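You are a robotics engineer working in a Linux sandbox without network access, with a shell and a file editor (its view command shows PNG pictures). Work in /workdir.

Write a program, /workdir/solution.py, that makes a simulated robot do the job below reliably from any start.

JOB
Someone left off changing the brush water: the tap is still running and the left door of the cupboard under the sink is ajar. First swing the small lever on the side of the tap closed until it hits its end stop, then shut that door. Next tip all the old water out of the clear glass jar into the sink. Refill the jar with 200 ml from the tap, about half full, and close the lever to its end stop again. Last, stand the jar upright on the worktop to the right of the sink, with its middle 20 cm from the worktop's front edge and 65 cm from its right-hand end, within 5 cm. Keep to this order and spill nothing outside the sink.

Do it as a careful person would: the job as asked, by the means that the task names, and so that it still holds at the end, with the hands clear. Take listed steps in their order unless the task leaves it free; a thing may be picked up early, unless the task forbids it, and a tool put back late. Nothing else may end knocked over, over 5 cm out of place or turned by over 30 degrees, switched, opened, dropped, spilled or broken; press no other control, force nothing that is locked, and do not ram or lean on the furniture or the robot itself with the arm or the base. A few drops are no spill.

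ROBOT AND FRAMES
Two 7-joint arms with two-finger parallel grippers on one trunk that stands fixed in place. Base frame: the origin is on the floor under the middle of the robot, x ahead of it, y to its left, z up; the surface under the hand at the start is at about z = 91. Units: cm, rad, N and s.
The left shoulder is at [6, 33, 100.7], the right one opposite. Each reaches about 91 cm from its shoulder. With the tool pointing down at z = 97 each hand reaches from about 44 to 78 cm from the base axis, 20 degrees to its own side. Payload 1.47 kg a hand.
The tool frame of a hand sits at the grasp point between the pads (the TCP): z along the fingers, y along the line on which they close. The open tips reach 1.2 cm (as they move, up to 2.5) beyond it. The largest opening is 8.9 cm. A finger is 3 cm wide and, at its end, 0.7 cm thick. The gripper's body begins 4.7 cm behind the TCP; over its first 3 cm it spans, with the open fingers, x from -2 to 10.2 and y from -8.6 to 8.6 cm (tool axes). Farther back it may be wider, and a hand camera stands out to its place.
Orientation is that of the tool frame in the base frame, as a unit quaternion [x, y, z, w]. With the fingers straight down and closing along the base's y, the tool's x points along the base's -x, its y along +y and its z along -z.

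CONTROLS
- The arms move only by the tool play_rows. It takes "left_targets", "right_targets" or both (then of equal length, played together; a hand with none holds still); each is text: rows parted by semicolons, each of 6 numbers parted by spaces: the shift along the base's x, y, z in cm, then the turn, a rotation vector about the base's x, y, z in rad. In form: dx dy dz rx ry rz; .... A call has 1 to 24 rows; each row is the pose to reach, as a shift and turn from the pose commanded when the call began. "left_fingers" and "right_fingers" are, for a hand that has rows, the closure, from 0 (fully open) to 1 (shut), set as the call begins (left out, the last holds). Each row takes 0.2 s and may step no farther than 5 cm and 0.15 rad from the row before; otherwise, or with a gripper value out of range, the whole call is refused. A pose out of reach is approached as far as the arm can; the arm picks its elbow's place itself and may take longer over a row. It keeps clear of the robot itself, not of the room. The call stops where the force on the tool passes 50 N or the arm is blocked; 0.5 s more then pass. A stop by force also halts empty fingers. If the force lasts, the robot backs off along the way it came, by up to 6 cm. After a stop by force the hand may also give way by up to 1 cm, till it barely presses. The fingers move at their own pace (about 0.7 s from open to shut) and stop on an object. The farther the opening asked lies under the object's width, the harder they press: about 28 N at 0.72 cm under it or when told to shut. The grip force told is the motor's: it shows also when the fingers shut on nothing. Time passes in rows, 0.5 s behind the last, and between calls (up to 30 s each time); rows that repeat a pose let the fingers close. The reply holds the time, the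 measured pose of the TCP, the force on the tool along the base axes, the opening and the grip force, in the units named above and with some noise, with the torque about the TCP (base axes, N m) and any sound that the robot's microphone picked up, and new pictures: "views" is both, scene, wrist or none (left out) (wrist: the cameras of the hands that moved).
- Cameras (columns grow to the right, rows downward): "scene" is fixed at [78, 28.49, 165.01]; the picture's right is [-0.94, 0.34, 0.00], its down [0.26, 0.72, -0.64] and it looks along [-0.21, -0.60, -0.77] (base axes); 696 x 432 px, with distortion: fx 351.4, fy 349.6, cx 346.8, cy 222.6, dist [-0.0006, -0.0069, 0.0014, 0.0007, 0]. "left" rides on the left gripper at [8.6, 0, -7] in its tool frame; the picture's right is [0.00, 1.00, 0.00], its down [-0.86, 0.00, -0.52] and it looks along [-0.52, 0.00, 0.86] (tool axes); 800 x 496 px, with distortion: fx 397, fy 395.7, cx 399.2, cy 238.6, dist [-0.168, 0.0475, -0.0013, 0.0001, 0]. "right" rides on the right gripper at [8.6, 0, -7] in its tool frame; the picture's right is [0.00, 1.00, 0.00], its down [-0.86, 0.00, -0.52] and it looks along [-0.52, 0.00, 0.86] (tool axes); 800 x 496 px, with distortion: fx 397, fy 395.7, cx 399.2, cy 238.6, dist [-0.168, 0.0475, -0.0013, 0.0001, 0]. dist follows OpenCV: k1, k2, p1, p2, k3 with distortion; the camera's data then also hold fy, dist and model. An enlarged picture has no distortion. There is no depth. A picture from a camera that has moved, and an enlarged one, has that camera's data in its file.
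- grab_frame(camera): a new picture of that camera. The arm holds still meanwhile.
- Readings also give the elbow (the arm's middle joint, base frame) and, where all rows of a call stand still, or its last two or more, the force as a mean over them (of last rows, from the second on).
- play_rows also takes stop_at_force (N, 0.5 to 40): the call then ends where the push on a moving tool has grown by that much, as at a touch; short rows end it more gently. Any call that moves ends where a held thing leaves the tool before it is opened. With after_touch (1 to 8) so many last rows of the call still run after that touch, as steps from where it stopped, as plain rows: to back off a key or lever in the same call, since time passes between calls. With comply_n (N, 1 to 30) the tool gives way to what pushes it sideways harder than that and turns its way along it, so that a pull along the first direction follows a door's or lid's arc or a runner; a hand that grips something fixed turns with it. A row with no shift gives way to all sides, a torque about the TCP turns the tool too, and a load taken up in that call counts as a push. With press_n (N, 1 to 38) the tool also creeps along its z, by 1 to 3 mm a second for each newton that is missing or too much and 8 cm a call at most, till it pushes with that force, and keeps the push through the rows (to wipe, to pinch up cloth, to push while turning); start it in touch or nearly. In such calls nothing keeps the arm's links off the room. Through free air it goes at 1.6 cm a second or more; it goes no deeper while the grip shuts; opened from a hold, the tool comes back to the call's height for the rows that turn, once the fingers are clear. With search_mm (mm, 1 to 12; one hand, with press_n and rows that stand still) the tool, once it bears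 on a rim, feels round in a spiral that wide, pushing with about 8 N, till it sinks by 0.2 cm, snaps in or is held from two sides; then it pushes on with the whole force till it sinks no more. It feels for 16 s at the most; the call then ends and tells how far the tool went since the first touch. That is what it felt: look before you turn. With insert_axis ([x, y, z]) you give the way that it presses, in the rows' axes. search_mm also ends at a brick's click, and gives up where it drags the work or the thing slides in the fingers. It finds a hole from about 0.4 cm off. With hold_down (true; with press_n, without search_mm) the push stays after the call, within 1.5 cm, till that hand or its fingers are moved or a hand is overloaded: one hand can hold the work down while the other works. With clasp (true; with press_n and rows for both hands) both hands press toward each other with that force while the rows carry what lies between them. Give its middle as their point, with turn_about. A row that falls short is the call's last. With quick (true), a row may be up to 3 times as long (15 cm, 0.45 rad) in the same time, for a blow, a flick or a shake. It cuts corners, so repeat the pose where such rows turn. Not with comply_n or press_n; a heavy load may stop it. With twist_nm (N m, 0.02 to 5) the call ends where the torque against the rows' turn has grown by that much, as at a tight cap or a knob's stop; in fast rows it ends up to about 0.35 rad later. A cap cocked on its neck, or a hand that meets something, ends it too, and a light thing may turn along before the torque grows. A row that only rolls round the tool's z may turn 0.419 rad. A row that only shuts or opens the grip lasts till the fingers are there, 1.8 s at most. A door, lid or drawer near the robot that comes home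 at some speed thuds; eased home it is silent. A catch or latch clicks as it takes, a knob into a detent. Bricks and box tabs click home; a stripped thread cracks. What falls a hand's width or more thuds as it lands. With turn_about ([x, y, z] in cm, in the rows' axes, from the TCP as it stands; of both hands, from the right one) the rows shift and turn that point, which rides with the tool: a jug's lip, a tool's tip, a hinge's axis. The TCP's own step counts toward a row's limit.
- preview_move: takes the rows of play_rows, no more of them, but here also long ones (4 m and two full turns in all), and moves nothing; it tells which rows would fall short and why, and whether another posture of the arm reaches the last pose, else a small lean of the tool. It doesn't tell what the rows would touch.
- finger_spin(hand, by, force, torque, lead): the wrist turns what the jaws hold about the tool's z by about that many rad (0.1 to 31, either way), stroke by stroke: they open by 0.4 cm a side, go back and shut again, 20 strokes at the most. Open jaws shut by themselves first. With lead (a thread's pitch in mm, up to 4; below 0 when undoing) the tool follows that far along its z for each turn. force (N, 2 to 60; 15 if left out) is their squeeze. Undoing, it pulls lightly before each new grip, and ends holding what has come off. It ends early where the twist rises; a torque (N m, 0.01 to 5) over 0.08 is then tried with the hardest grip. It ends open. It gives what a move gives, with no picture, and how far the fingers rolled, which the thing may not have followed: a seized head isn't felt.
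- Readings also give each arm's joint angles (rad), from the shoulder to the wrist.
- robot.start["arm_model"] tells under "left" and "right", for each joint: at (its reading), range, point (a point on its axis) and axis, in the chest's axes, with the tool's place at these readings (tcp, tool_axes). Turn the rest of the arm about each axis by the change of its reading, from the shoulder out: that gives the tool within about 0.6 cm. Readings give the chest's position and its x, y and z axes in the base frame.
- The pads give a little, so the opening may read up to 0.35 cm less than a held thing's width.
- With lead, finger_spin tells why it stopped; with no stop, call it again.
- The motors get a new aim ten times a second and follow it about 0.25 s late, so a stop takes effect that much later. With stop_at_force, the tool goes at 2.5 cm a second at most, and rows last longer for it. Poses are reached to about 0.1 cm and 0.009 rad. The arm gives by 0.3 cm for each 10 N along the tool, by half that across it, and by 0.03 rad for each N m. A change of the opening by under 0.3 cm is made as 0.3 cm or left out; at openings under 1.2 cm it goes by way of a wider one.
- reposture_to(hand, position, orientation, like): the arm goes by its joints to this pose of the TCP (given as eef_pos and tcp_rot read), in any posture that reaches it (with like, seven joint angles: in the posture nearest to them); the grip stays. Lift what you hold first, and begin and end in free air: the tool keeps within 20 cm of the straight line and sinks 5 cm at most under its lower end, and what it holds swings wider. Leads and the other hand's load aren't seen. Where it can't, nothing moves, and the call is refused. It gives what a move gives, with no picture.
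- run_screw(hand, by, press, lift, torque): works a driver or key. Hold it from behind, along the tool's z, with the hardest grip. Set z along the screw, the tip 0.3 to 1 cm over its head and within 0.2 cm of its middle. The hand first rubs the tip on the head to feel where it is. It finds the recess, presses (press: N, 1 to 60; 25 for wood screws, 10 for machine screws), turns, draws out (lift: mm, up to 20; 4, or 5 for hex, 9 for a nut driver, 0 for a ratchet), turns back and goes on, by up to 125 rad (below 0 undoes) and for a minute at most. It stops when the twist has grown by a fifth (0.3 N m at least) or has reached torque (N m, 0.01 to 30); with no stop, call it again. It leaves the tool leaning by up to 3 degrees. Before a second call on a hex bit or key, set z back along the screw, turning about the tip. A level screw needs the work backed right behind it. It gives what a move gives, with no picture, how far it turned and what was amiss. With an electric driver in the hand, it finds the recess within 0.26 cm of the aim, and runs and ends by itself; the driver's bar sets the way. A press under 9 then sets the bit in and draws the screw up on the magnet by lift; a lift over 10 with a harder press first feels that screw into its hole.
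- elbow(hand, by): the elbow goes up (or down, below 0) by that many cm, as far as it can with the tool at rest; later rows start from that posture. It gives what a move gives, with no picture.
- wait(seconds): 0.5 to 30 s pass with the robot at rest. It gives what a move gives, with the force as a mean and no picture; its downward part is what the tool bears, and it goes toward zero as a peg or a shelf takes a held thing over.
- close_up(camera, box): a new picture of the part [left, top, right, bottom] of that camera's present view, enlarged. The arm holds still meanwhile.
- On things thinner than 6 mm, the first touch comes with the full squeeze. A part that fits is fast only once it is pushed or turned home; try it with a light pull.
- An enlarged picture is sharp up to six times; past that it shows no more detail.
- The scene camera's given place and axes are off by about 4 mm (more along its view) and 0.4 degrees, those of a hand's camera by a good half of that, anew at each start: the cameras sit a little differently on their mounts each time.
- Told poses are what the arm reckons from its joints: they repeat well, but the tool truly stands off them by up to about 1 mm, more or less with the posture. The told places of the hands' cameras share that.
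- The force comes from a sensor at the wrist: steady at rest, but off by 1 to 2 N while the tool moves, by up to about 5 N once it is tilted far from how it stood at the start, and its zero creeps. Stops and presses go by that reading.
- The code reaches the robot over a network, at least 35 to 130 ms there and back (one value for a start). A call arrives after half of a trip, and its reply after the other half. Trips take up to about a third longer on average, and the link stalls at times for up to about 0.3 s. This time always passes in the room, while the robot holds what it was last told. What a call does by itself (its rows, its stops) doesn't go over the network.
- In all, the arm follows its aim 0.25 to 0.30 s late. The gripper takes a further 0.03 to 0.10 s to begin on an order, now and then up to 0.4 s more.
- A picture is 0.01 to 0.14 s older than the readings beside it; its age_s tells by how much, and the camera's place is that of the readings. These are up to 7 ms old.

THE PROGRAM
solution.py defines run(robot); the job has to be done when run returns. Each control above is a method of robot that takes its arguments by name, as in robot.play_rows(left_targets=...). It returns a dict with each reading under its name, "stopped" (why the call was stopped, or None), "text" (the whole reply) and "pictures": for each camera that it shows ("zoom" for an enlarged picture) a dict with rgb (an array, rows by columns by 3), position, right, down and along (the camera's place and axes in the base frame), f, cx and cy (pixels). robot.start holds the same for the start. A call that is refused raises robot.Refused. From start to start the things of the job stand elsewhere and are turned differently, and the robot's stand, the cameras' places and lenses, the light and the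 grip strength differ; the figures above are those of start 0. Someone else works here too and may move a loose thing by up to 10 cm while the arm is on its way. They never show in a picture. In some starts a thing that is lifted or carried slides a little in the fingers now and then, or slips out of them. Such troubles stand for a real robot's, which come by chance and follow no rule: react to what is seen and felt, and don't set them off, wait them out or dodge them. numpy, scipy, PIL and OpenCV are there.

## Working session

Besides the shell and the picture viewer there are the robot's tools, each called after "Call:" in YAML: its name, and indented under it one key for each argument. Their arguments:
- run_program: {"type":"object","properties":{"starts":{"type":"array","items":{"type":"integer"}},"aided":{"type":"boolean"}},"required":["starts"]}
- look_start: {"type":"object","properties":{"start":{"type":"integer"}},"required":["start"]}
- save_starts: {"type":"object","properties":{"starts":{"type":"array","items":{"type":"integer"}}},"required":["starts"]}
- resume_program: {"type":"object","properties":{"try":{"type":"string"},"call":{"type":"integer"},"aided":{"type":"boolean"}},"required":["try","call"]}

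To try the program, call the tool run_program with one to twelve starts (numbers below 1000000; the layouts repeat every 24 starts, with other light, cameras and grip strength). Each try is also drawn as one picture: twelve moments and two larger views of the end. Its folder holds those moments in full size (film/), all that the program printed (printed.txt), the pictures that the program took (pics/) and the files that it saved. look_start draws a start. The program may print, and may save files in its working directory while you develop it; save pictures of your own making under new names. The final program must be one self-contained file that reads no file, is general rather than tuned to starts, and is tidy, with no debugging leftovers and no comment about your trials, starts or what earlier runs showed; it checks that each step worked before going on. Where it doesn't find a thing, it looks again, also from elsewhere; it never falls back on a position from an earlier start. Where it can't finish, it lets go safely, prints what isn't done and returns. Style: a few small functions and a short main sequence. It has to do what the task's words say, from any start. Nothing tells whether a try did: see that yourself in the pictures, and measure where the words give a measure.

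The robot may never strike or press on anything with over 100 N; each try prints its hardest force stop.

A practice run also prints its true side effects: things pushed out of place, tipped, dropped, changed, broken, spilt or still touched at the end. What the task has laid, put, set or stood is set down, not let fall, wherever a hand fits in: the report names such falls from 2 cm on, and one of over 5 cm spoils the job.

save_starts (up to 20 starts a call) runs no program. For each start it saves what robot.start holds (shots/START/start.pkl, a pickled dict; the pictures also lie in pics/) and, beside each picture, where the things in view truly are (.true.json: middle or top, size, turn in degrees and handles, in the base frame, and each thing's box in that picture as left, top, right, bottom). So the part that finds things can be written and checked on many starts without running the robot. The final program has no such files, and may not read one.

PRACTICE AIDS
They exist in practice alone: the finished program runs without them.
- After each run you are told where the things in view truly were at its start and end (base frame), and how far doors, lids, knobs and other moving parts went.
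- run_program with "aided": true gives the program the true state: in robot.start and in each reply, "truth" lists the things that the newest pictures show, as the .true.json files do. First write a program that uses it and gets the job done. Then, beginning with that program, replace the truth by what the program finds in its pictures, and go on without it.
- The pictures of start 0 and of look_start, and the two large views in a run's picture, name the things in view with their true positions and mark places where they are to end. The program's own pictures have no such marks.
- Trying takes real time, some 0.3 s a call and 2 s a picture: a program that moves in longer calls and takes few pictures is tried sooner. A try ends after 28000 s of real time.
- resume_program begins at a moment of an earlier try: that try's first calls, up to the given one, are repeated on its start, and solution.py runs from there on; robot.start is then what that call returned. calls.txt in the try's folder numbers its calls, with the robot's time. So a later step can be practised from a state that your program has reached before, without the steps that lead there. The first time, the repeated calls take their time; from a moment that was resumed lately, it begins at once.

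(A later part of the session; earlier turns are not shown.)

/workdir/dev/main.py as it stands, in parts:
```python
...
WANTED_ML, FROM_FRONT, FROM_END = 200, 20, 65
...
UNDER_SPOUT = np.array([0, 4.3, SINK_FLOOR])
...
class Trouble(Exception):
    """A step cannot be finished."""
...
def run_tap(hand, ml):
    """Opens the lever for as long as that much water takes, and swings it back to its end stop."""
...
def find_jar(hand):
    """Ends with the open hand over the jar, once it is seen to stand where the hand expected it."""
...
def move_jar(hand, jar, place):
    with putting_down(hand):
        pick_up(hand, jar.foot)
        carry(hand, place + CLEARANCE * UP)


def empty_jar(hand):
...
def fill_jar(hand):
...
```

```bash
cd /workdir && cat dev/main.py
```

```text
"""Changes the brush water: tap off, cupboard door shut, jar emptied, refilled and stood on the worktop.

Lengths are in cm, angles in degrees. Places are given in the counter's frame, which is found in the
pictures: from the middle of the sink, x runs to the right, y to the wall, and z is the height.
"""
import itertools
from collections import namedtuple
from contextlib import contextmanager

import cv2
import numpy as np
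from scipy.ndimage import map_coordinates
from scipy.spatial.transform import Rotation

X, Y, UP = np.eye(3)

# The job.
WANTED_ML, FROM_FRONT, FROM_END = 200, 20, 65

# The build of the sink unit and of the jar.
WORKTOP, SINK_FLOOR, FRONT_EDGE = 91.0, 74.0, -31.6
BOWL = np.array([23.1, 18.4])
UNDER_SPOUT = np.array([0, 4.3, SINK_FLOOR])
LEVER_PIVOT = np.array([5.85, 23.3, 96.2])
DOOR_HINGE, DOOR_BOTTOM = np.array([-42.5, -27.6, 0]), 15.1
JAR_HEIGHT, JAR_BOTTOM, ML_PER_CM = 10.5, 1.2, 40

# The robot and its way of holding the jar.
SHOULDERS = {'left': np.array([6, 33, 100.7]), 'right': np.array([6, -33, 100.7])}
ELBOW_UP = {'left': [0.35, -0.2, 0, 2.3, 0, 0.5, 0], 'right': [0, -1, 0, 2.4, 0, 1, 0]}
JAR_PITCH, GRIP_HEIGHT, HOVER, CLEARANCE = 55, 8.2, 7.0, 2.0
POURING_PLACE = np.array([5, -5, WORKTOP + CLEARANCE])

Jar = namedtuple('Jar', 'foot ml')


class Trouble(Exception):
    """A step cannot be finished."""


class Slipped(Exception):
    """The jar is no longer well held."""


# ---------------------------------------------------------------- geometry

def unit(v):
    return v / np.linalg.norm(v, axis=-1, keepdims=True)


def heading(degrees):
    """The level unit vectors at these angles from x."""
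    angle = np.radians(degrees)[..., None]
    return np.cos(angle) * X + np.sin(angle) * Y


def azimuth(v):
    return np.degrees(np.arctan2(v[1], v[0]))


def turned(pose, centre, axis, degrees):
    turn = Rotation.from_rotvec(axis * np.radians(degrees))
    return centre + turn.apply(pose[0] - centre), turn * pose[1]


def in_bowl(point):
    return np.all(np.abs(point[..., :2]) < BOWL, axis=-1)


def outline(*edges):
    """Points along straight edges, each given as (from, to, bright side), and their normals."""
    return np.vstack([np.linspace(a, b, 30) for a, b, _ in edges]), np.repeat([e[2] for e in edges], 30, axis=0)


RING = heading(np.arange(0, 360, 12))
SINK_OUTLINE = outline(([-BOWL[0], -14, WORKTOP], [-BOWL[0], 14, WORKTOP], -X),
                       ([BOWL[0], -14, WORKTOP], [BOWL[0], 14, WORKTOP], X),
                       ([-19, -BOWL[1] - 0.15, WORKTOP], [19, -BOWL[1] - 0.15, WORKTOP], -Y),
                       ([-19, BOWL[1] - 0.15, WORKTOP], [19, BOWL[1] - 0.15, WORKTOP], Y),
                       ([-40, FRONT_EDGE, WORKTOP], [60, FRONT_EDGE, WORKTOP], Y))
FINGERTIPS = outline(([1.3, 4.85, 1.42], [1.3, 5.25, 1.42], UP), ([1, 4.44, 1.12], [-1, 4.44, 1.12], -Y),
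                     ([1.3, -4.85, 1.42], [1.3, -5.25, 1.42], UP), ([1, -4.44, 1.12], [-1, -4.44, 1.12], Y))


class Counter:
    """Where the counter's frame lies in the robot's base frame."""

    def __init__(self):
        self.origin, self.turn = np.zeros(3), Rotation.identity()

    def correct(self, x, y, yaw=0.0):
        self.origin = self.origin + self.turn.apply([x, y, 0])
        self.turn = self.turn * Rotation.from_euler('z', yaw, degrees=True)

    def from_base(self, point):
        return self.turn.inv().apply(point - self.origin)


# ---------------------------------------------------------------- seeing

class View:
    """A picture that is asked how places in the room look."""

    def __init__(self, picture, counter, mount_error=0.0):
        self.lens = picture
        self.eye = counter.from_base(picture['position']) + mount_error
        self.axes = counter.turn.inv().apply([picture['right'], picture['down'], picture['along']])
        colour = np.log(cv2.GaussianBlur(picture['rgb'].astype(np.float32), (0, 0), 0.8) + 10)
        self.layers = {'bright': colour.mean(axis=2), 'red': colour[..., 0] - colour[..., 2]}

    def sample(self, points, layer='bright'):
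        """The layer's values at the points; NaN where they are out of the picture."""
        lens, (k1, k2, p1, p2, k3) = self.lens, self.lens.get('dist', np.zeros(5))
        x, y, depth = np.moveaxis((points - self.eye) @ self.axes.T, -1, 0)
        depth = np.where(depth > 0.6 * np.hypot(x, y) + 0.1, depth, np.nan)
        x, y = x / depth, y / depth
        r2 = x * x + y * y
        bulge = 1 + r2 * (k1 + r2 * (k2 + r2 * k3))
        column = lens['cx'] + lens['f'] * (x * bulge + 2 * p1 * x * y + p2 * (r2 + 2 * x * x))
        row = lens['cy'] + lens.get('fy', lens['f']) * (y * bulge + 2 * p2 * x * y + p1 * (r2 + 2 * y * y))
        return map_coordinates(self.layers[layer], np.nan_to_num([row, column], nan=-9), order=1, cval=np.nan)

    def edge(self, points, across, layer='bright', gain=2):
        """From -1 to 1: how much the layer rises across the points."""
        rise = self.sample(points + across, layer) - self.sample(points - across, layer)
        return np.nan_to_num(np.tanh(gain * rise))

    def streak(self, start, end):
        """From 0 to 1: how much the picture shows a thin shiny rod or jet between the two points."""
        side = unit(np.cross(end - start, start - self.eye))[..., None, None, :]
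        band = np.linspace(start, end, 24, axis=-2)[..., None, :] + side * np.linspace(-0.7, 0.7, 15)[:, None]
        return np.abs(self.edge(band, 0.1 * side, gain=3).mean(axis=-2)).mean(axis=-1)

    def rim(self, feet):
        """Up to 1: how much the picture shows the dark rim of the jar, standing at each of these places."""
        middle = feet[..., None, :] + JAR_HEIGHT * UP
        inside, glass, outside = (self.sample(middle + radius * RING) for radius in (3.0, 3.42, 3.84))
        return np.nan_to_num(np.tanh(2 * (np.minimum(inside, outside) - glass))).mean(axis=-1)


def best(candidates, scores):
    return candidates[scores.argmax()], scores.max()


def grid(*ranges):
    return np.array(list(itertools.product(*ranges)), float)


def refine(score, guess, reach):
    """Searches from coarse to fine; score(candidates, spacing) rates each candidate."""
    offsets = grid(*[np.linspace(-r, r, 7) if r else [0] for r in reach])
    for zoom in 2.5 ** np.arange(5):
        guess, quality = best(guess + offsets / zoom, score(guess + offsets / zoom, reach[0] / 3 / zoom))
    return guess, quality


def search_sink(views):
    """The x, y and yaw at which the outline of the sink best fits the pictures, and how well."""
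    places = grid(range(-60, 200), range(-160, 130), [WORKTOP]).reshape(260, 290, 3)
    slopes = [sum(view.edge(places, 1.2 * axis) for view in views) for axis in (X, Y)]
    fits = []
    for yaw in range(-180, 1, 2):
        points, normals = map(Rotation.from_euler('z', yaw, degrees=True).apply, SINK_OUTLINE)
        kernels = np.zeros((141, 141, 3), np.float32)
        np.add.at(kernels, tuple(np.round(points[:, :2].T + 70).astype(int)), normals / len(points))
        scores = sum(cv2.filter2D(slope, -1, kernels[..., i].copy()) for i, slope in enumerate(slopes))
        place, quality = best(places.reshape(-1, 3), scores)
        fits.append(((place[0], place[1], yaw), quality))
    return max(fits, key=lambda fit: fit[1])


def fit_sink(view):
    """The small x, y and yaw by which the sink is seen off its supposed place, and the quality of the fit."""
    def score(candidates, spacing):
        right, inward = heading(candidates[:, 2:]), heading(candidates[:, 2:] + 90)
        points, normals = (p[:, :1] * right + p[:, 1:2] * inward + p[:, 2:] * UP for p in SINK_OUTLINE)
        return view.edge(points + (candidates * [1, 1, 0])[:, None], normals * max(spacing, 0.12)).mean(axis=1)
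    return refine(score, 0, [2.5, 2.5, 3.5])


def fit_fingertips(view, hand):
    """By how much the hand's camera sits off its told place (tool axes), and the quality of the fit."""
    points, normals = hand.pos + hand.rot.apply(FINGERTIPS[0]), hand.rot.apply(FINGERTIPS[1])

    def score(errors, spacing):
        return view.edge(points - hand.rot.apply(errors)[:, None], normals * max(spacing / 2, 0.03), gain=1).mean(axis=1)
    return refine(score, 0, [0.6, 0.6, 0.6])


def lever_rod(degrees):
    """The direction of the lever, which stands upright when shut and leans a little to the right."""
    angle = np.radians(degrees)[..., None]
    return np.cos(angle) * UP - np.sin(angle) * Y + 0.065 * X


def see_lever(views):
    angles = np.arange(0, 46.0)
    root, tip = (LEVER_PIVOT + length * lever_rod(angles) for length in (3, 10))
    angle, quality = best(angles, np.mean([view.streak(root, tip) for view in views], axis=0))
    return angle if quality > 0.2 else None


def see_stream(view):
    return view.streak(UNDER_SPOUT + 14 * UP, UNDER_SPOUT + 30 * UP) > 0.15


def see_door(view):
    """The angle of the door, by its lower edge against the floor."""
    candidates = grid(np.arange(-5, 45, 0.5), np.arange(-2, 0.5, 0.25))
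    along, inward = heading(-candidates[:, :1]), heading(90 - candidates[:, :1])
    edge = DOOR_HINGE + DOOR_BOTTOM * UP + along * np.linspace(2, 41, 40)[:, None] + inward * candidates[:, 1:, None]
    (angle, _), quality = best(candidates, view.edge(edge, 0.4 * inward).mean(axis=1))
    return angle if quality > 0.35 else None


def see_worktop_end(view):
    ends = np.arange(40, 180, 0.25)
    edges = grid(ends, FRONT_EDGE + np.linspace(1.5, 16, 30), [WORKTOP]).reshape(len(ends), -1, 3)
    end, quality = best(ends, view.edge(edges, -0.5 * X).mean(axis=1))
    return end if quality > 0.7 else None


def see_jar(view):
    """The foot of the jar, if it stands in view on the worktop or in the sink."""
    span = np.arange(-30, 30, 0.3)
    feet = grid(view.eye[0] + span, view.eye[1] + span, [WORKTOP])
    feet = feet[feet[:, 1] > FRONT_EDGE]
    feet[in_bowl(feet), 2] = SINK_FLOOR
    foot, quality = best(feet, view.rim(feet))
    return refine(lambda near, _: view.rim(near), foot, [0.3, 0.3, 0])[0] if quality > 0.3 else None


def see_water(view, foot):
    """The millilitres in the jar, by where the bluish water meets the wall that faces the camera."""
    wall = heading(azimuth(foot - view.eye) + np.linspace(-120, 120, 48))
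    levels = np.arange(JAR_BOTTOM, 8.2, 0.02)
    scores = view.edge(foot + levels[:, None, None] * UP + 3.5 * wall, 0.12 * wall, 'red', gain=3).mean(axis=1)
    level, quality = best(levels, scores)
    return (level - JAR_BOTTOM) * ML_PER_CM if quality > 0.15 and level > JAR_BOTTOM + 0.7 else 0.0


# ---------------------------------------------------------------- moving

class Hand:
    """One arm with its camera; poses are pairs of a point and a rotation in the counter's frame."""

    def __init__(self, robot, side, counter):
        self.robot, self.side, self.counter = robot, side, counter
        self.reply, self.mount_error = robot.start, np.zeros(3)

    @property
    def pos(self):
        return self.counter.from_base(np.array(self.reply[self.side + '_eef_pos']))

    @property
    def rot(self):
        return self.counter.turn.inv() * Rotation.from_quat(self.reply[self.side + '_tcp_rot'])

    @property
    def gap(self):
        return self.reply[self.side + '_finger_gap']

    def ahead(self, point):
        return unit((point - self.counter.from_base(SHOULDERS[self.side])) * [1, 1, 0])

    def pose(self, point, pitch=JAR_PITCH):
        """Faces away from the shoulder with the camera on top, which keeps the elbow high."""
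        point = np.array(point, float)
        return point, Rotation.from_euler('ZYZ', [azimuth(self.ahead(point)), 90 + pitch, 180], degrees=True)

    def look(self):
        picture = self.robot.grab_frame(camera=self.side)['pictures'][self.side]
        return View(picture, self.counter, self.rot.apply(self.mount_error))

    def play(self, poses, fingers=None, **options):
        """Plays one row for each pose; returns why the arm stopped, if it did."""
        to_base = self.counter.turn.apply
        rows = [(*to_base(point - self.pos), *to_base((rot * self.rot.inv()).as_rotvec())) for point, rot in poses]
        options[self.side + '_targets'] = '; '.join(' '.join(f'{value:.4f}' for value in row) for row in rows)
        if fingers is not None:
            options[self.side + '_fingers'] = fingers
        self.reply = self.robot.play_rows(**options)
        return self.reply['stopped']

    def go(self, *way, step=3.5, turn=0.12, **options):
        """Follows straight lines through the poses; returns why the arm stopped, if it did."""
        poses = [(self.pos, self.rot)]
        for point, rot in way:
            start, facing = poses[-1]
            shift, swing = point - start, (rot * facing.inv()).as_rotvec()
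            count = int(max(np.linalg.norm(shift) / step, np.linalg.norm(swing) / turn)) + 1
            shares = np.arange(1, count + 1) / count
            poses += [(start + share * shift, Rotation.from_rotvec(share * swing) * facing) for share in shares]
        for first in range(1, len(poses), 24):
            if self.play(poses[first:first + 24], **options):
                break
        return self.reply['stopped']

    def move(self, *way, **options):
        """Goes through free air, where any stop is a fault."""
        stopped = self.go(*way, **options)
        if stopped or np.linalg.norm(self.pos - way[-1][0]) > 1.5:
            raise Trouble(f'the {self.side} hand did not get through: {stopped or "out of reach"}')

    def unfold(self, pose):
        """Takes the pose in the elbow-up posture."""
        self.reply = self.robot.reposture_to(
            hand=self.side, position=(self.counter.origin + self.counter.turn.apply(pose[0])).tolist(),
            orientation=(self.counter.turn * pose[1]).as_quat().tolist(), like=ELBOW_UP[self.side])
        self.move(pose)

    def grip(self, closure, **options):
        self.play([(self.pos, self.rot)] * 5, fingers=closure, **options)

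    def back_off(self):
        self.grip(0.6 if self.gap < 6 else 0)
        self.go((self.pos - 8 * self.rot.apply(UP), self.rot), stop_at_force=10)


def travel(hand, pose):
    """Moves the empty hand, passing in front of the spout on the way into and out of the sink."""
    gate = [hand.pose([8, -8, 106]), hand.pose([7, -6, 95])]
    starts_low, ends_low = hand.pos[2] < 96, pose[0][2] < 96
    hand.move(*([] if starts_low == ends_low else gate if ends_low else gate[::-1]), pose, fingers=0)


def look_for(see, hand, poses, name):
    """Looks from one pose after the other until see(view) finds the thing."""
    for pose in poses:
        hand.move(pose)
        found = see(hand.look())
        if found is not None:
            return found
    raise Trouble(f'{name} was not found')


# ---------------------------------------------------------------- the counter

def find_counter(hand):
    """Finds the sink in all cameras, then measures its place from close by."""
    pictures = hand.robot.start['pictures']
    for shift in ([0, 0, 8], [8, 8, 0], [0, -16, 0], None):
        fit, quality = search_sink([View(picture, hand.counter) for picture in pictures.values()])
        if quality > 1.1:
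            break
        if shift is None:
            raise Trouble('the sink was not found')
        hand.move((hand.pos + shift, hand.rot))
        pictures = {name: hand.robot.grab_frame(camera=name)['pictures'][name] for name in pictures}
    hand.counter.correct(*fit)
    hand.unfold(hand.pose([35, -22, 122]))

    def measure(view):
        error, clear = fit_fingertips(view, hand)
        view.eye += hand.rot.apply(error)
        offset, quality = fit_sink(view)
        return (error, offset) if clear > 0.3 and quality > 0.35 else None
    lookouts = [hand.pose([x, y, 124], 46) for x, y in ((15, -13), (19, -11), (12, -17))]
    hand.mount_error, offset = look_for(measure, hand, lookouts, 'the outline of the sink')
    hand.counter.correct(*offset)


def find_goal(hand):
    lookouts = [hand.pose([x, -26, 124], 30) for x in (70, 60, 80)]
    end = look_for(see_worktop_end, hand, lookouts, 'the end of the worktop')
    return np.array([end - FROM_END, FRONT_EDGE + FROM_FRONT, WORKTOP])


# ---------------------------------------------------------------- the tap

def lever_pose(hand, angle, back=0.0):
    """The fingertips on both sides of the lever near its end, or that far short of it."""
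    point, rot = hand.pose(LEVER_PIVOT + 8.6 * lever_rod(angle), 28)
    along = rot.apply(UP)
    across = unit(np.cross(along, lever_rod(angle)))
    return point - (1.3 + back) * along, Rotation.from_matrix(np.c_[np.cross(across, along), across, along])


def way_to_lever(hand):
    """From above the sink to just in front of the lever, to the right of the stream."""
    point = lever_pose(hand, 0)[0]
    return [hand.pose([15, -13, 124], 46), hand.pose(point - 22 * hand.ahead(point) + 6 * UP, 30),
            hand.pose(point - 15 * hand.ahead(point) + 0.5 * UP, 18)]


def grip_lever(hand, angle):
    """Closes the fingers on the lever, letting it centre the hand; tells whether they hold it."""
    point, rot = lever_pose(hand, angle)
    hand.move(lever_pose(hand, angle, back=5), fingers=0.6)
    if hand.go((point, rot), step=1.5, stop_at_force=6):
        return False
    hand.grip(1, comply_n=2)
    if not 0.7 < hand.gap < 1.8:
        return False
    across = rot.apply(Y)
    hand.counter.correct(*across[:2] * ((hand.pos - point) @ across))
    return True


def leave_lever(hand):
    """Lets go and backs away; tells whether the water is seen to have stopped."""
    hand.grip(0.6)
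    hand.move((hand.pos - 5 * hand.rot.apply(UP), hand.rot), *way_to_lever(hand)[::-1])
    return not see_stream(hand.look())


def close_tap(hand):
    for x in (19, 22, 17):
        hand.move(hand.pose([x, 10, 120], 35))
        from_above = hand.look()
        hand.move(hand.pose([19, 0, 112], 30), *way_to_lever(hand)[1:], fingers=0.6)
        angle = see_lever([from_above, hand.look()])
        if angle is None:
            hand.move(*way_to_lever(hand)[1::-1])
            continue
        at_stop = False
        if grip_lever(hand, angle):
            hand.go(*[lever_pose(hand, a) for a in np.arange(angle, min(angle - 1, 5), -3)])
            at_stop = hand.play([lever_pose(hand, min(angle, 6) - 0.7 * i) for i in range(24)], stop_at_force=10)
        if leave_lever(hand) and at_stop:
            return
    raise Trouble('the lever could not be brought to its end stop')


def run_tap(hand, ml):
    """Opens the lever for as long as that much water takes, and swings it back to its end stop."""
    angle = np.clip(4 + ml / 5, 10, 24)
    seconds = ml / (2.15 * (angle - 4))
    travel(hand, hand.pose([10, -8, 106]))
    hand.move(*way_to_lever(hand)[1:], fingers=0.6)
    at_stop = False
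    if grip_lever(hand, 0):
        shut = hand.pos, hand.rot
        opening = [*np.linspace(0, angle, 5)[1:], *[angle] * int(np.clip(round((seconds - 1) / 0.2), 0, 20))]
        hand.play([turned(shut, LEVER_PIVOT, X, a) for a in opening])
        hand.go(turned(shut, LEVER_PIVOT, X, 1.5), turn=0.11)
        at_stop = hand.go(*[turned(shut, LEVER_PIVOT, X, a) for a in np.arange(1, -7, -0.7)], stop_at_force=10)
    if not (leave_lever(hand) and at_stop):
        close_tap(hand)


# ---------------------------------------------------------------- the door

def door_pose(hand, angle):
    """The shut fingertips at the door's face, well clear of its handle."""
    tip, rot = hand.pose(DOOR_HINGE + 68 * UP + 28 * heading(-angle) - heading(90 - angle), 25)
    return tip - 2.5 * rot.apply(UP), rot


def shut_door(hand):
    lookouts = [hand.pose([x, y, 100], 50) for x, y in ((-22, -55), (-26, -58), (-18, -58))]
    hand.unfold(lookouts[0])
    angle = look_for(see_door, hand, lookouts, 'the cupboard door')
    for _ in range(3):
        hand.move(door_pose(hand, angle + 15), door_pose(hand, angle + 6), fingers=1)
        hand.go(*[door_pose(hand, a) for a in np.linspace(angle, -4, 6)], step=1, stop_at_force=6)
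        hand.move(door_pose(hand, 30))
        angle = look_for(see_door, hand, lookouts, 'the cupboard door')
        if abs(angle) < 3:
            return
    raise Trouble('the cupboard door does not stay shut')


# ---------------------------------------------------------------- the jar

def find_jar(hand):
    """Ends with the open hand over the jar, once it is seen to stand where the hand expected it."""
    lookouts = [[38, -18, 122], [48, -10, 122], [8, -8, 106], [30, 0, 122], [60, -20, 122], [10, -14, 122]]
    for lookout in [None] + lookouts:
        if lookout:
            travel(hand, hand.pose(lookout))
        for _ in range(5):
            view = hand.look()
            foot = see_jar(view)
            if foot is None:
                break
            hover = hand.pose(foot + (GRIP_HEIGHT + HOVER) * UP)
            if np.linalg.norm(hover[0] - hand.pos) < 0.8:
                return Jar(foot, see_water(view, foot))
            travel(hand, hover)
    raise Trouble('the jar was not found standing')


def foot_in_hand(hand):
    """Where the foot of the jar between the fingers is, seen from the tool; Slipped if there is none."""
    offsets = grid(np.arange(-1.5, 1.5, 0.06), np.arange(-GRIP_HEIGHT - 5, -GRIP_HEIGHT + 1, 0.06))
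    offsets = offsets @ [hand.ahead(hand.pos), UP]
    offset, quality = best(offsets, hand.look().rim(hand.pos + offsets))
    if hand.gap < 6 or quality < 0.2:
        raise Slipped
    return offset + 0.4 * UP


def pick_up(hand, foot):
    blocked = hand.go(hand.pose(foot + GRIP_HEIGHT * UP), step=1, stop_at_force=4)
    if blocked or np.linalg.norm(hand.pos + foot_in_hand(hand) - foot) > 0.8:
        raise Slipped
    hand.grip(1)
    hand.go((hand.pos + CLEARANCE * UP, hand.rot), step=1)


def carry(hand, place):
    """Brings the foot of the jar to the place: low over the worktop, up or down only in the middle of the sink."""
    offset = foot_in_hand(hand)
    shaft = [POURING_PLACE, POURING_PLACE * [1, 1, 0] + (SINK_FLOOR + 3) * UP]
    starts_low, ends_low = hand.pos[2] < WORKTOP, place[2] < WORKTOP
    way = ([] if starts_low == ends_low else shaft if ends_low else shaft[::-1]) + [place]
    for _ in range(8):
        point, rot = hand.pose(way[0] - offset[2] * UP)
        level = min(hand.pos[2], point[2]) > WORKTOP
        if level:
            stopped = hand.go(([*hand.pos[:2], point[2]], hand.rot), step=1) or hand.go((point, rot), step=2, stop_at_force=4)
        else:
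            stopped = hand.go((point, rot), step=2)
        offset = foot_in_hand(hand)
        if not stopped:
            if np.linalg.norm(offset + GRIP_HEIGHT * UP) > 1.5:
                break
            way = [later for later in way if np.linalg.norm(later - way[0]) > 0.1]
            if not way:
                return
    raise Slipped


def tip_out(hand):
    """Turns the jar sideways past the level, since forward it would swivel between the pads."""
    upright = hand.pos, hand.rot

    def tipped(angle):
        point, rot = turned(upright, upright[0], -hand.ahead(upright[0]), angle)
        return point + np.interp(angle, [70, 115], [0, 5]) * UP, rot
    stopped = hand.go(tipped(35)) or hand.go(tipped(70), tipped(115), turn=0.06)
    if not stopped:
        hand.reply = hand.robot.wait(seconds=3)
        hand.go(tipped(70))
    hand.go(upright)
    if stopped:
        raise Slipped


@contextmanager
def putting_down(hand):
    """However the handling of the jar ends, stands it on what is below and lifts the open hand off it."""
    try:
        yield
    except Slipped:
        print('The jar is not where the fingers should have it; looking for it again.')
    finally:
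        grip_point = hand.pos * [1, 1, 0] + ((SINK_FLOOR if in_bowl(hand.pos) else WORKTOP) + GRIP_HEIGHT) * UP
        if 6 < hand.gap < 8.3:
            hand.go((grip_point - 1.5 * UP, hand.rot), step=0.4, stop_at_force=4)
            hand.grip(0)
        hand.move((np.maximum(hand.pos, grip_point + HOVER * UP), hand.rot))
        hand.grip(0)


def move_jar(hand, jar, place):
    with putting_down(hand):
        pick_up(hand, jar.foot)
        carry(hand, place + CLEARANCE * UP)


def empty_jar(hand):
    tipped = False
    for _ in range(8):
        jar = find_jar(hand)
        if tipped and jar.ml == 0:
            return
        with putting_down(hand):
            pick_up(hand, jar.foot)
            carry(hand, POURING_PLACE)
            tip_out(hand)
            tipped = True
            carry(hand, UNDER_SPOUT + CLEARANCE * UP)
    raise Trouble('the jar could not be emptied')


def fill_jar(hand):
    for _ in range(10):
        jar = find_jar(hand)
        if abs(jar.ml - WANTED_ML) < 15:
            return
        if jar.ml > WANTED_ML:
            empty_jar(hand)
        elif np.linalg.norm(jar.foot - UNDER_SPOUT) > 1.2:
            move_jar(hand, jar, UNDER_SPOUT)
        else:
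            run_tap(hand, WANTED_ML - jar.ml)
    raise Trouble('the jar could not be filled to the mark')


def stand_jar(hand, goal):
    for _ in range(10):
        jar = find_jar(hand)
        if abs(jar.ml - WANTED_ML) > 25:
            fill_jar(hand)
        elif np.linalg.norm(jar.foot - goal) > 1.5:
            move_jar(hand, jar, goal)
        else:
            travel(hand, hand.pose(goal + 30 * UP))
            print(f'The jar holds {jar.ml:.0f} ml and stands {np.linalg.norm(jar.foot - goal):.1f} cm from its place.')
            return
    raise Trouble('the jar could not be stood at its place')


def run(robot):
    counter = Counter()
    right, left = Hand(robot, 'right', counter), Hand(robot, 'left', counter)
    to_do = ['close the tap', 'shut the door', 'empty the jar', 'refill the jar', 'stand the jar on the worktop']
    try:
        find_counter(right)
        close_tap(right)
        to_do.pop(0)
        shut_door(left)
        to_do.pop(0)
        goal = find_goal(right)
        empty_jar(right)
        to_do.pop(0)
        fill_jar(right)
        to_do.pop(0)
        stand_jar(right, goal)
    except (Trouble, robot.Refused) as trouble:
        print(f'Stopped: {trouble}. Not done: {", ".join(to_do)}.')
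        for hand in (right, left):
            hand.back_off()
```

```bash
cd /workdir && cat dev/debug.py && cat dev/rep.py && python3 dev/rep.py 018 && ls runs | tail -20
```

```text
# ---- diagnostics (development only)
np.set_printoptions(precision=2, suppress=True, linewidth=160)
import pickle
_state = {'n': 0}
def _fmt(v):
    if isinstance(v, tuple): return '(' + ' '.join(_fmt(x) for x in v) + ')'
    if isinstance(v, (float, np.floating)): return '%.2f' % v
    return str(v)
_best = best
def best(c, s):
    r = _best(c, s); _state['q'] = r[1]; return r
def _trace(name):
    f = globals()[name]
    def g(*a, **k):
        try: r = f(*a, **k)
        except Exception as e:
            _log(name, 'raised', type(e).__name__, 'q %.2f' % _state.get('q', 0)); raise
        _log(name, _fmt(r), 'q %.2f' % _state.get('q', 0)); return r
    globals()[name] = g
def _log(*a):
    with open('log.txt', 'a') as f: print('%.0f #%d' % (_state.get('t', 0), _state['n']), *a, file=f)
for _n in 'search_sink fit_sink fit_fingertips see_lever see_door see_worktop_end see_jar see_water foot_in_hand grip_lever leave_lever move_jar'.split(): _trace(_n)
_stream = see_stream
def see_stream(v):
    _log('stream %.2f' % v.streak(UNDER_SPOUT + 14 * UP, UNDER_SPOUT + 30 * UP)); return _stream(v)
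_play = Hand.play
def _play2(self, poses, fingers=None, **o):
    r = _play(self, poses, fingers, **o); _state['t'] = self.reply['time']
    if r or 'comply_n' in o or (self.gap < 2 and self.side == 'right'):
        _log('play', len(poses), o, 'at', self.pos, 'F', self.counter.turn.inv().apply(self.reply[self.side + '_force']).round(1), 'gap', self.gap, (r or '')[:70])
    return r
Hand.play = _play2
_look = Hand.look
def _look2(self):
    v = _look(self); _state['n'] += 1
    cv2.imwrite('v%02d.jpg' % _state['n'], v.lens['rgb'][..., ::-1], [1, 95])
    pickle.dump(dict(lens={k: x for k, x in v.lens.items() if k != 'rgb'}, eye=v.eye.copy(), axes=v.axes, pos=self.pos, quat=self.rot.as_quat(), origin=self.counter.origin, turn=self.counter.turn.as_quat()), open('v%02d.cam' % _state['n'], 'wb'))
    return v
Hand.look = _look2
_correct = Counter.correct
def _correct2(self, *a):
    _correct(self, *a); _log('counter', self.origin, '%.2f' % self.turn.as_euler('zyx', degrees=True)[0])
Counter.correct = _correct2
import sys,glob,re
for r in sorted(glob.glob('/workdir/runs/%s_start*'%sys.argv[1]),key=lambda s:int(s.split('start')[-1])):
    L=open(r+'/log.txt').read().splitlines(); out=[]
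    for l in L:
        w=l.split()
        if 'see_water' in l: out.append('w%s(%s)'%(w[3].split('.')[0],w[-1]))
        elif 'see_lever' in l: out.append('L%s'%w[3][:4])
        elif 'see_door' in l: out.append('D%s'%w[3][:4])
        elif 'stream' in l: out.append('s'+w[-1])
        elif 'see_jar None' in l: out.append('nojar(%s)'%w[-1])
        elif 'foot_in_hand raised' in l: out.append('LOST%s@%s'%(w[1],w[0]))
        elif 'foot_in_hand' in l:
            z=float(re.findall(r'-?[\d.]+',l.split('[')[1].split(']')[0])[2])
            if z<-8.75 or float(w[-1])<.33: out.append('h%.1f(%s)'%(z,w[-1]))
        elif 'left the tool' in l: out.append('DROP'+l.split(' at ')[1].split(' F ')[0].replace('  ',' '))
        elif 'stopped' in l and 'changed by' not in l: out.append('STOP:'+l[:200])
        elif 'False' in l: out.append(w[2]+'=False')
    print(r.split('/')[-1],*out)
018_start24 L40.0 s0.04 D20.0 D0.50 nojar(0.05) w198(0.42) w0(0.09) w0(0.09) s0.04 w193(0.36) w193(0.36) w196(0.41)
018_start26 L40.0 s0.03 D20.5 D0.00 w200(0.42) w0(0.08) w0(0.08) s0.03 w199(0.33) w199(0.34) w199(0.47)
018_start28 L40.0 s0.03 D20.0 D0.00 nojar(0.08) w200(0.39) w0(0.16) w0(0.18) s0.04 w196(0.39) w196(0.41) w203(0.42)
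018_start29 L40.0 s0.03 D20.0 D0.00 w202(0.40) w0(0.13) w0(0.13) s0.04 w193(0.37) w193(0.37) w198(0.38)
018_start30 L40.0 s0.03 D20.0 D0.00 nojar(0.08) w202(0.46) h-9.0(0.37) w0(0.11) w0(0.10) s0.04 w201(0.44) w202(0.46) w202(0.43)
018_start31 L40.0 s0.02 D20.0 D0.00 nojar(0.07) w204(0.50) w0(0.23) w0(0.26) s0.02 w207(0.46) w201(0.48) w208(0.46)
018_start32 L40.0 s0.03 D20.0 D0.00 nojar(0.06) w200(0.42) w0(0.06) w0(0.05) s0.03 w201(0.33) w202(0.32) w203(0.43)
018_start33 L40.0 s0.03 D19.5 D0.00 nojar(0.07) w198(0.46) w0(0.11) w0(0.12) s0.03 w196(0.38) w196(0.38) w194(0.46)
018_start34 L40.0 s0.03 D19.5 D0.00 nojar(0.06) w200(0.45) w0(0.12) w0(0.11) s0.03 w197(0.34) w199(0.34) w198(0.44)
018_start35 L40.0 s0.04 D20.5 D0.00 nojar(0.06) w200(0.44) w0(0.12) w0(0.12) s0.04 w200(0.42) w200(0.41) w203(0.43)
018_start36 L40.0 s0.03 D19.5 D0.00 nojar(0.07) w199(0.43) w0(0.08) w0(0.07) s0.04 w203(0.31) w202(0.31) w199(0.43)
018_start38 L41.0 s0.03 D20.0 D-0.5 w198(0.41) w0(0.06) w0(0.07) s0.03 w202(0.35) w202(0.35) w196(0.40)
014_start20
014_start3
014_start7
014_start9
015_start3
016_start13
017_start1
017_start3
018_start24
018_start26
018_start28
018_start29
018_start30
018_start31
018_start32
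018_start33
018_start34
018_start35
018_start36
018_start38
```

```bash
cd /workdir && ls runs/018_start31 runs/018_start31/film | head -80 && cat runs/018_start31/printed.txt && cat runs/018_start31/log.txt | head -80
```

```text
runs/018_start31:
calls.txt
film
film.png
log.txt
pics
printed.txt
solution.py
v01.cam
v01.jpg
v02.cam
v02.jpg
v03.cam
v03.jpg
v04.cam
v04.jpg
v05.cam
v05.jpg
v06.cam
v06.jpg
v07.cam
v07.jpg
v08.cam
v08.jpg
v09.cam
v09.jpg
v10.cam
v10.jpg
v11.cam
v11.jpg
v12.cam
v12.jpg
v13.cam
v13.jpg
v14.cam
v14.jpg
v15.cam
v15.jpg
v16.cam
v16.jpg
v17.cam
v17.jpg
v18.cam
v18.jpg
v19.cam
v19.jpg
v20.cam
v20.jpg
v21.cam
v21.jpg
v22.cam
v22.jpg
v23.cam
v23.jpg
v24.cam
v24.jpg
v25.cam
v25.jpg
v26.cam
v26.jpg
v27.cam
v27.jpg
v28.cam
v28.jpg
v29.cam
v29.jpg

runs/018_start31/film:
00_0s.png
01_13s.png
02_24s.png
03_38s.png
04_57s.png
05_69s.png
06_102s.png
07_116s.png
08_129s.png
09_146s.png
10_164s.png
11_189s.png
The jar holds 208 ml and stands 0.1 cm from its place.
0 #0 search_sink ((77.00 -34.00 -134) 2.31) q 0.40
0 #0 counter [ 77. -34.   0.] -134.00
8 #1 fit_fingertips ([0.38 0.29 0.01] 0.59) q 0.59
8 #1 fit_sink ([ 0.8   0.78 -1.23] 0.63) q 0.63
8 #1 counter [ 77.   -35.12   0.  ] -135.23
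13 #3 see_lever 40.00 q 0.41
21 #3 play 5 {'comply_n': 2} at [  6.94  16.77 103.36] F [-0.5 -1.3 -3.5] gap 1.17 
21 #3 counter [ 77.   -35.05   0.  ] -135.23
21 #3 grip_lever True q 0.41
24 #3 play 12 {} at [  6.98  21.11 105.17] F [ 1.2 -5.8 -7.6] gap 1.17 
27 #3 play 24 {'stop_at_force': 10} at [  6.92  21.84 105.21] F [ 0.4 -2.3 -5.8] gap 1.17 stopped in row 10 (right hand): the force on the tool changed by as mu
33 #4 stream 0.02
33 #4 leave_lever True q 0.41
38 #5 see_door 20.00 q 0.89
48 #5 play 18 {'stop_at_force': 6} at [-14.06 -30.55  69.01] F [-0.2 -0.8 -0.1] gap 0.0 stopped in row 18 (left hand): the force on the tool changed by as muc
52 #6 see_door 0.00 q 0.93
57 #7 see_worktop_end 105.00 q 0.99
57 #8 see_jar None q 0.07
60 #9 see_jar [ 40.75 -20.1   91.  ] q 0.98
62 #10 see_jar [ 40.75 -20.08  91.  ] q 0.99
62 #10 see_water 204.00 q 0.50
67 #11 foot_in_hand [ 0.02 -0.06 -8.06] q 0.65
70 #12 foot_in_hand [ 0.03 -0.12 -8.18] q 0.53
88 #13 foot_in_hand [-0.04  0.04 -8.3 ] q 0.55
105 #14 foot_in_hand [-0.    0.   -8.36] q 0.49
107 #15 foot_in_hand [ 0.04 -0.04 -8.36] q 0.44
110 #16 foot_in_hand [ 0.16 -0.17 -8.36] q 0.39
112 #17 foot_in_hand [ 0.12 -0.14 -8.36] q 0.40
114 #17 play 10 {'stop_at_force': 4} at [ 0.02  4.31 82.32] F [ 0.9  0.1 -2.7] gap 7.32 stopped in row 9 (right hand): the force on the tool changed by as muc
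119 #18 see_jar [ 0.05  4.29 74.  ] q 0.97
119 #18 see_water 0.00 q 0.23
119 #19 see_jar [ 0.08  4.32 74.  ] q 0.96
119 #19 see_water 0.00 q 0.26
132 #19 play 5 {'comply_n': 2} at [  6.73  22.21 105.46] F [-1.3 -0.6 -3.5] gap 1.17 
132 #19 counter [ 77.08 -34.8    0.  ] -135.23
132 #19 grip_lever True q 0.26
137 #19 play 22 {} at [  7.03  18.75 104.2 ] F [-1.6  2.  -3.8] gap 1.17 
138 #19 play 4 {} at [  6.99  21.99 105.45] F [ 1.8 -3.6 -3.2] gap 1.17 
140 #19 play 12 {'stop_at_force': 10} at [  6.98  22.37 105.52] F [-0.1 -1.3 -3.6] gap 1.17 stopped in row 7 (right hand): the force on the tool changed by as muc
146 #20 stream 0.02
146 #20 leave_lever True q 0.26
146 #21 see_jar [ 0.64  4.19 74.  ] q 0.81
150 #22 see_jar [ 0.29  4.55 74.  ] q 0.98
150 #22 see_water 207.20 q 0.46
150 #23 see_jar [ 0.35  4.45 74.  ] q 0.98
150 #23 see_water 201.60 q 0.48
155 #24 foot_in_hand [ 0.04 -0.05 -8.  ] q 0.61
159 #25 foot_in_hand [ 0.04 -0.05 -8.18] q 0.49
161 #26 foot_in_hand [ 0.04 -0.04 -8.24] q 0.45
164 #27 foot_in_hand [ 0.08 -0.09 -8.24] q 0.54
180 #28 foot_in_hand [ 0.04 -0.18 -8.48] q 0.41
182 #28 play 9 {'stop_at_force': 4} at [ 40.   -11.58  99.55] F [ 0.3  0.7 -4.8] gap 7.32 stopped in row 7 (right hand): the force on the tool changed by as muc
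187 #28 move_jar None q 0.41
187 #29 see_jar [ 40.08 -11.58  91.  ] q 0.99
187 #29 see_water 208.00 q 0.46
```

View /workdir/runs/018_start31/film.png

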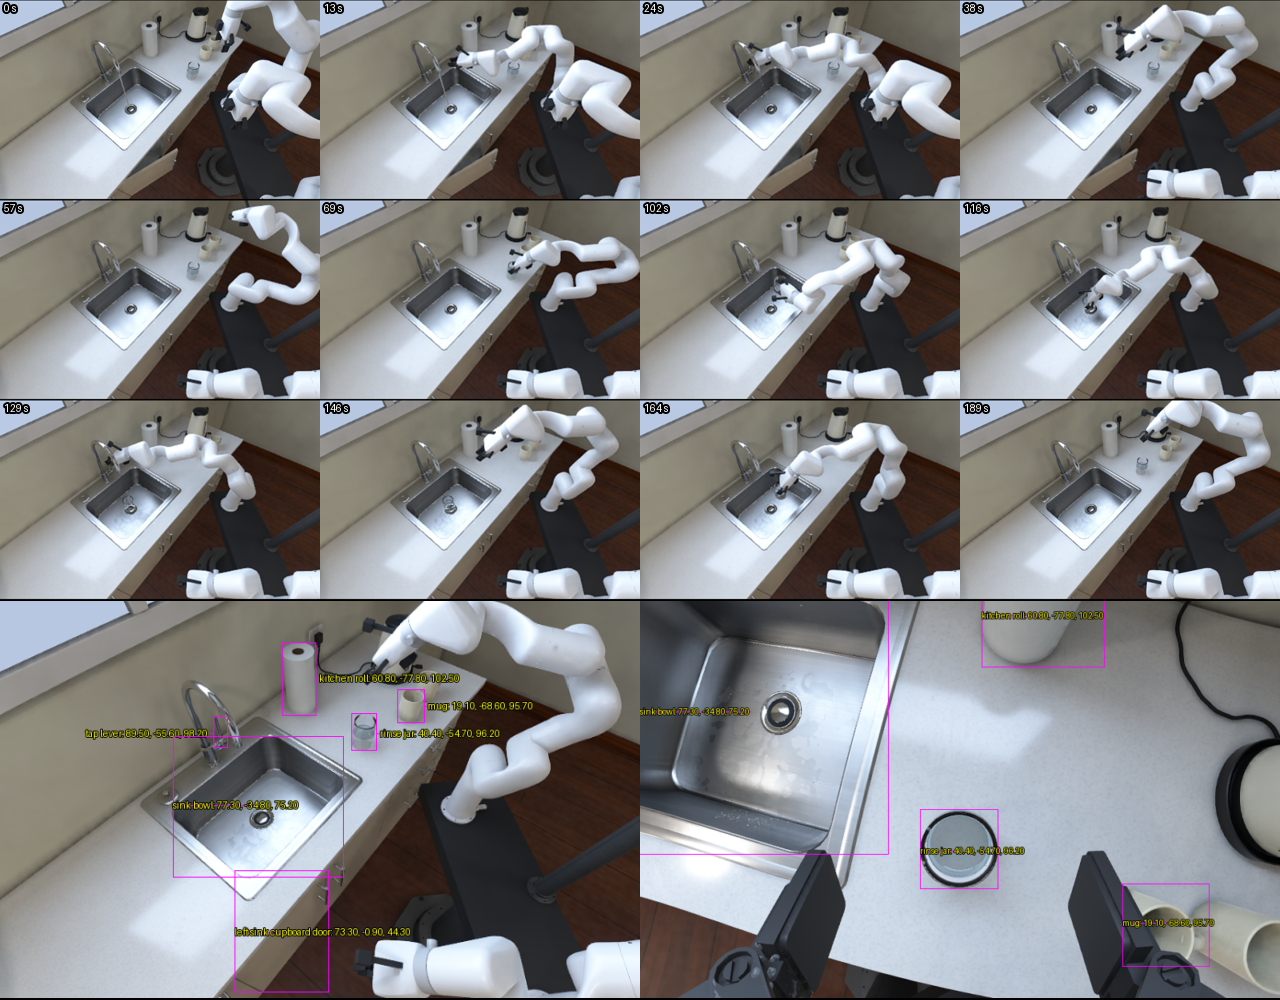

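```bash
cd /workdir && python3 - <<'E'
import cv2,numpy as np
ims=[]
for f in ['runs/018_start31/v10.jpg','runs/018_start31/v18.jpg','runs/018_start31/v23.jpg','runs/018_start32/v18.jpg']:
    im=cv2.imread(f); ims.append(cv2.resize(im[170:450,260:540],None,fx=1.3,fy=1.3,interpolation=cv2.INTER_CUBIC))
cv2.imwrite('dev/m.png',np.hstack(ims))
E
```

```text
(no output)
```

View /workdir/dev/m.png

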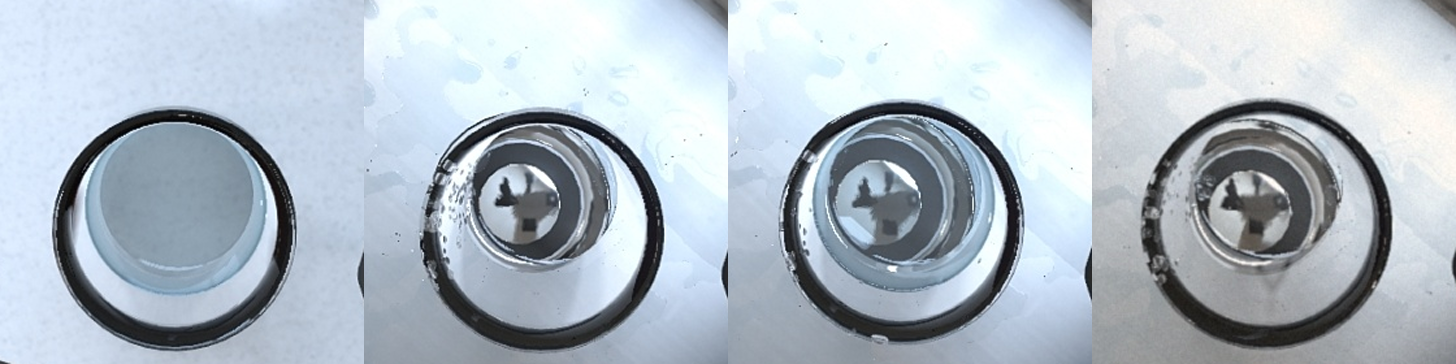

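```bash
cd /workdir && python3 - <<'E'
s=open('dev/main.py').read()
old=s[s.index('def fill_jar(hand):'):s.index('def stand_jar')]
new='''def fill_jar(hand):
    """A jar that shows no water line after the tap has run may be brimful, and is emptied like one too full."""
    has_run = False
    for _ in range(10):
        jar = find_jar(hand)
        if abs(jar.ml - WANTED_ML) < 15:
            return
        if jar.ml > WANTED_ML or has_run and jar.ml == 0:
            empty_jar(hand)
            has_run = False
        elif np.linalg.norm(jar.foot - UNDER_SPOUT) > 1.2:
            move_jar(hand, jar, UNDER_SPOUT)
        else:
            run_tap(hand, WANTED_ML - jar.ml)
            has_run = True
    raise Trouble('the jar could not be filled to the mark')


'''
s=s.replace(old,new)
open('dev/main.py','w').write(s)
E
cat dev/main.py dev/debug.py > solution.py && python3 -c "import ast;ast.parse(open('solution.py').read())"
```

```text
(no output)
```

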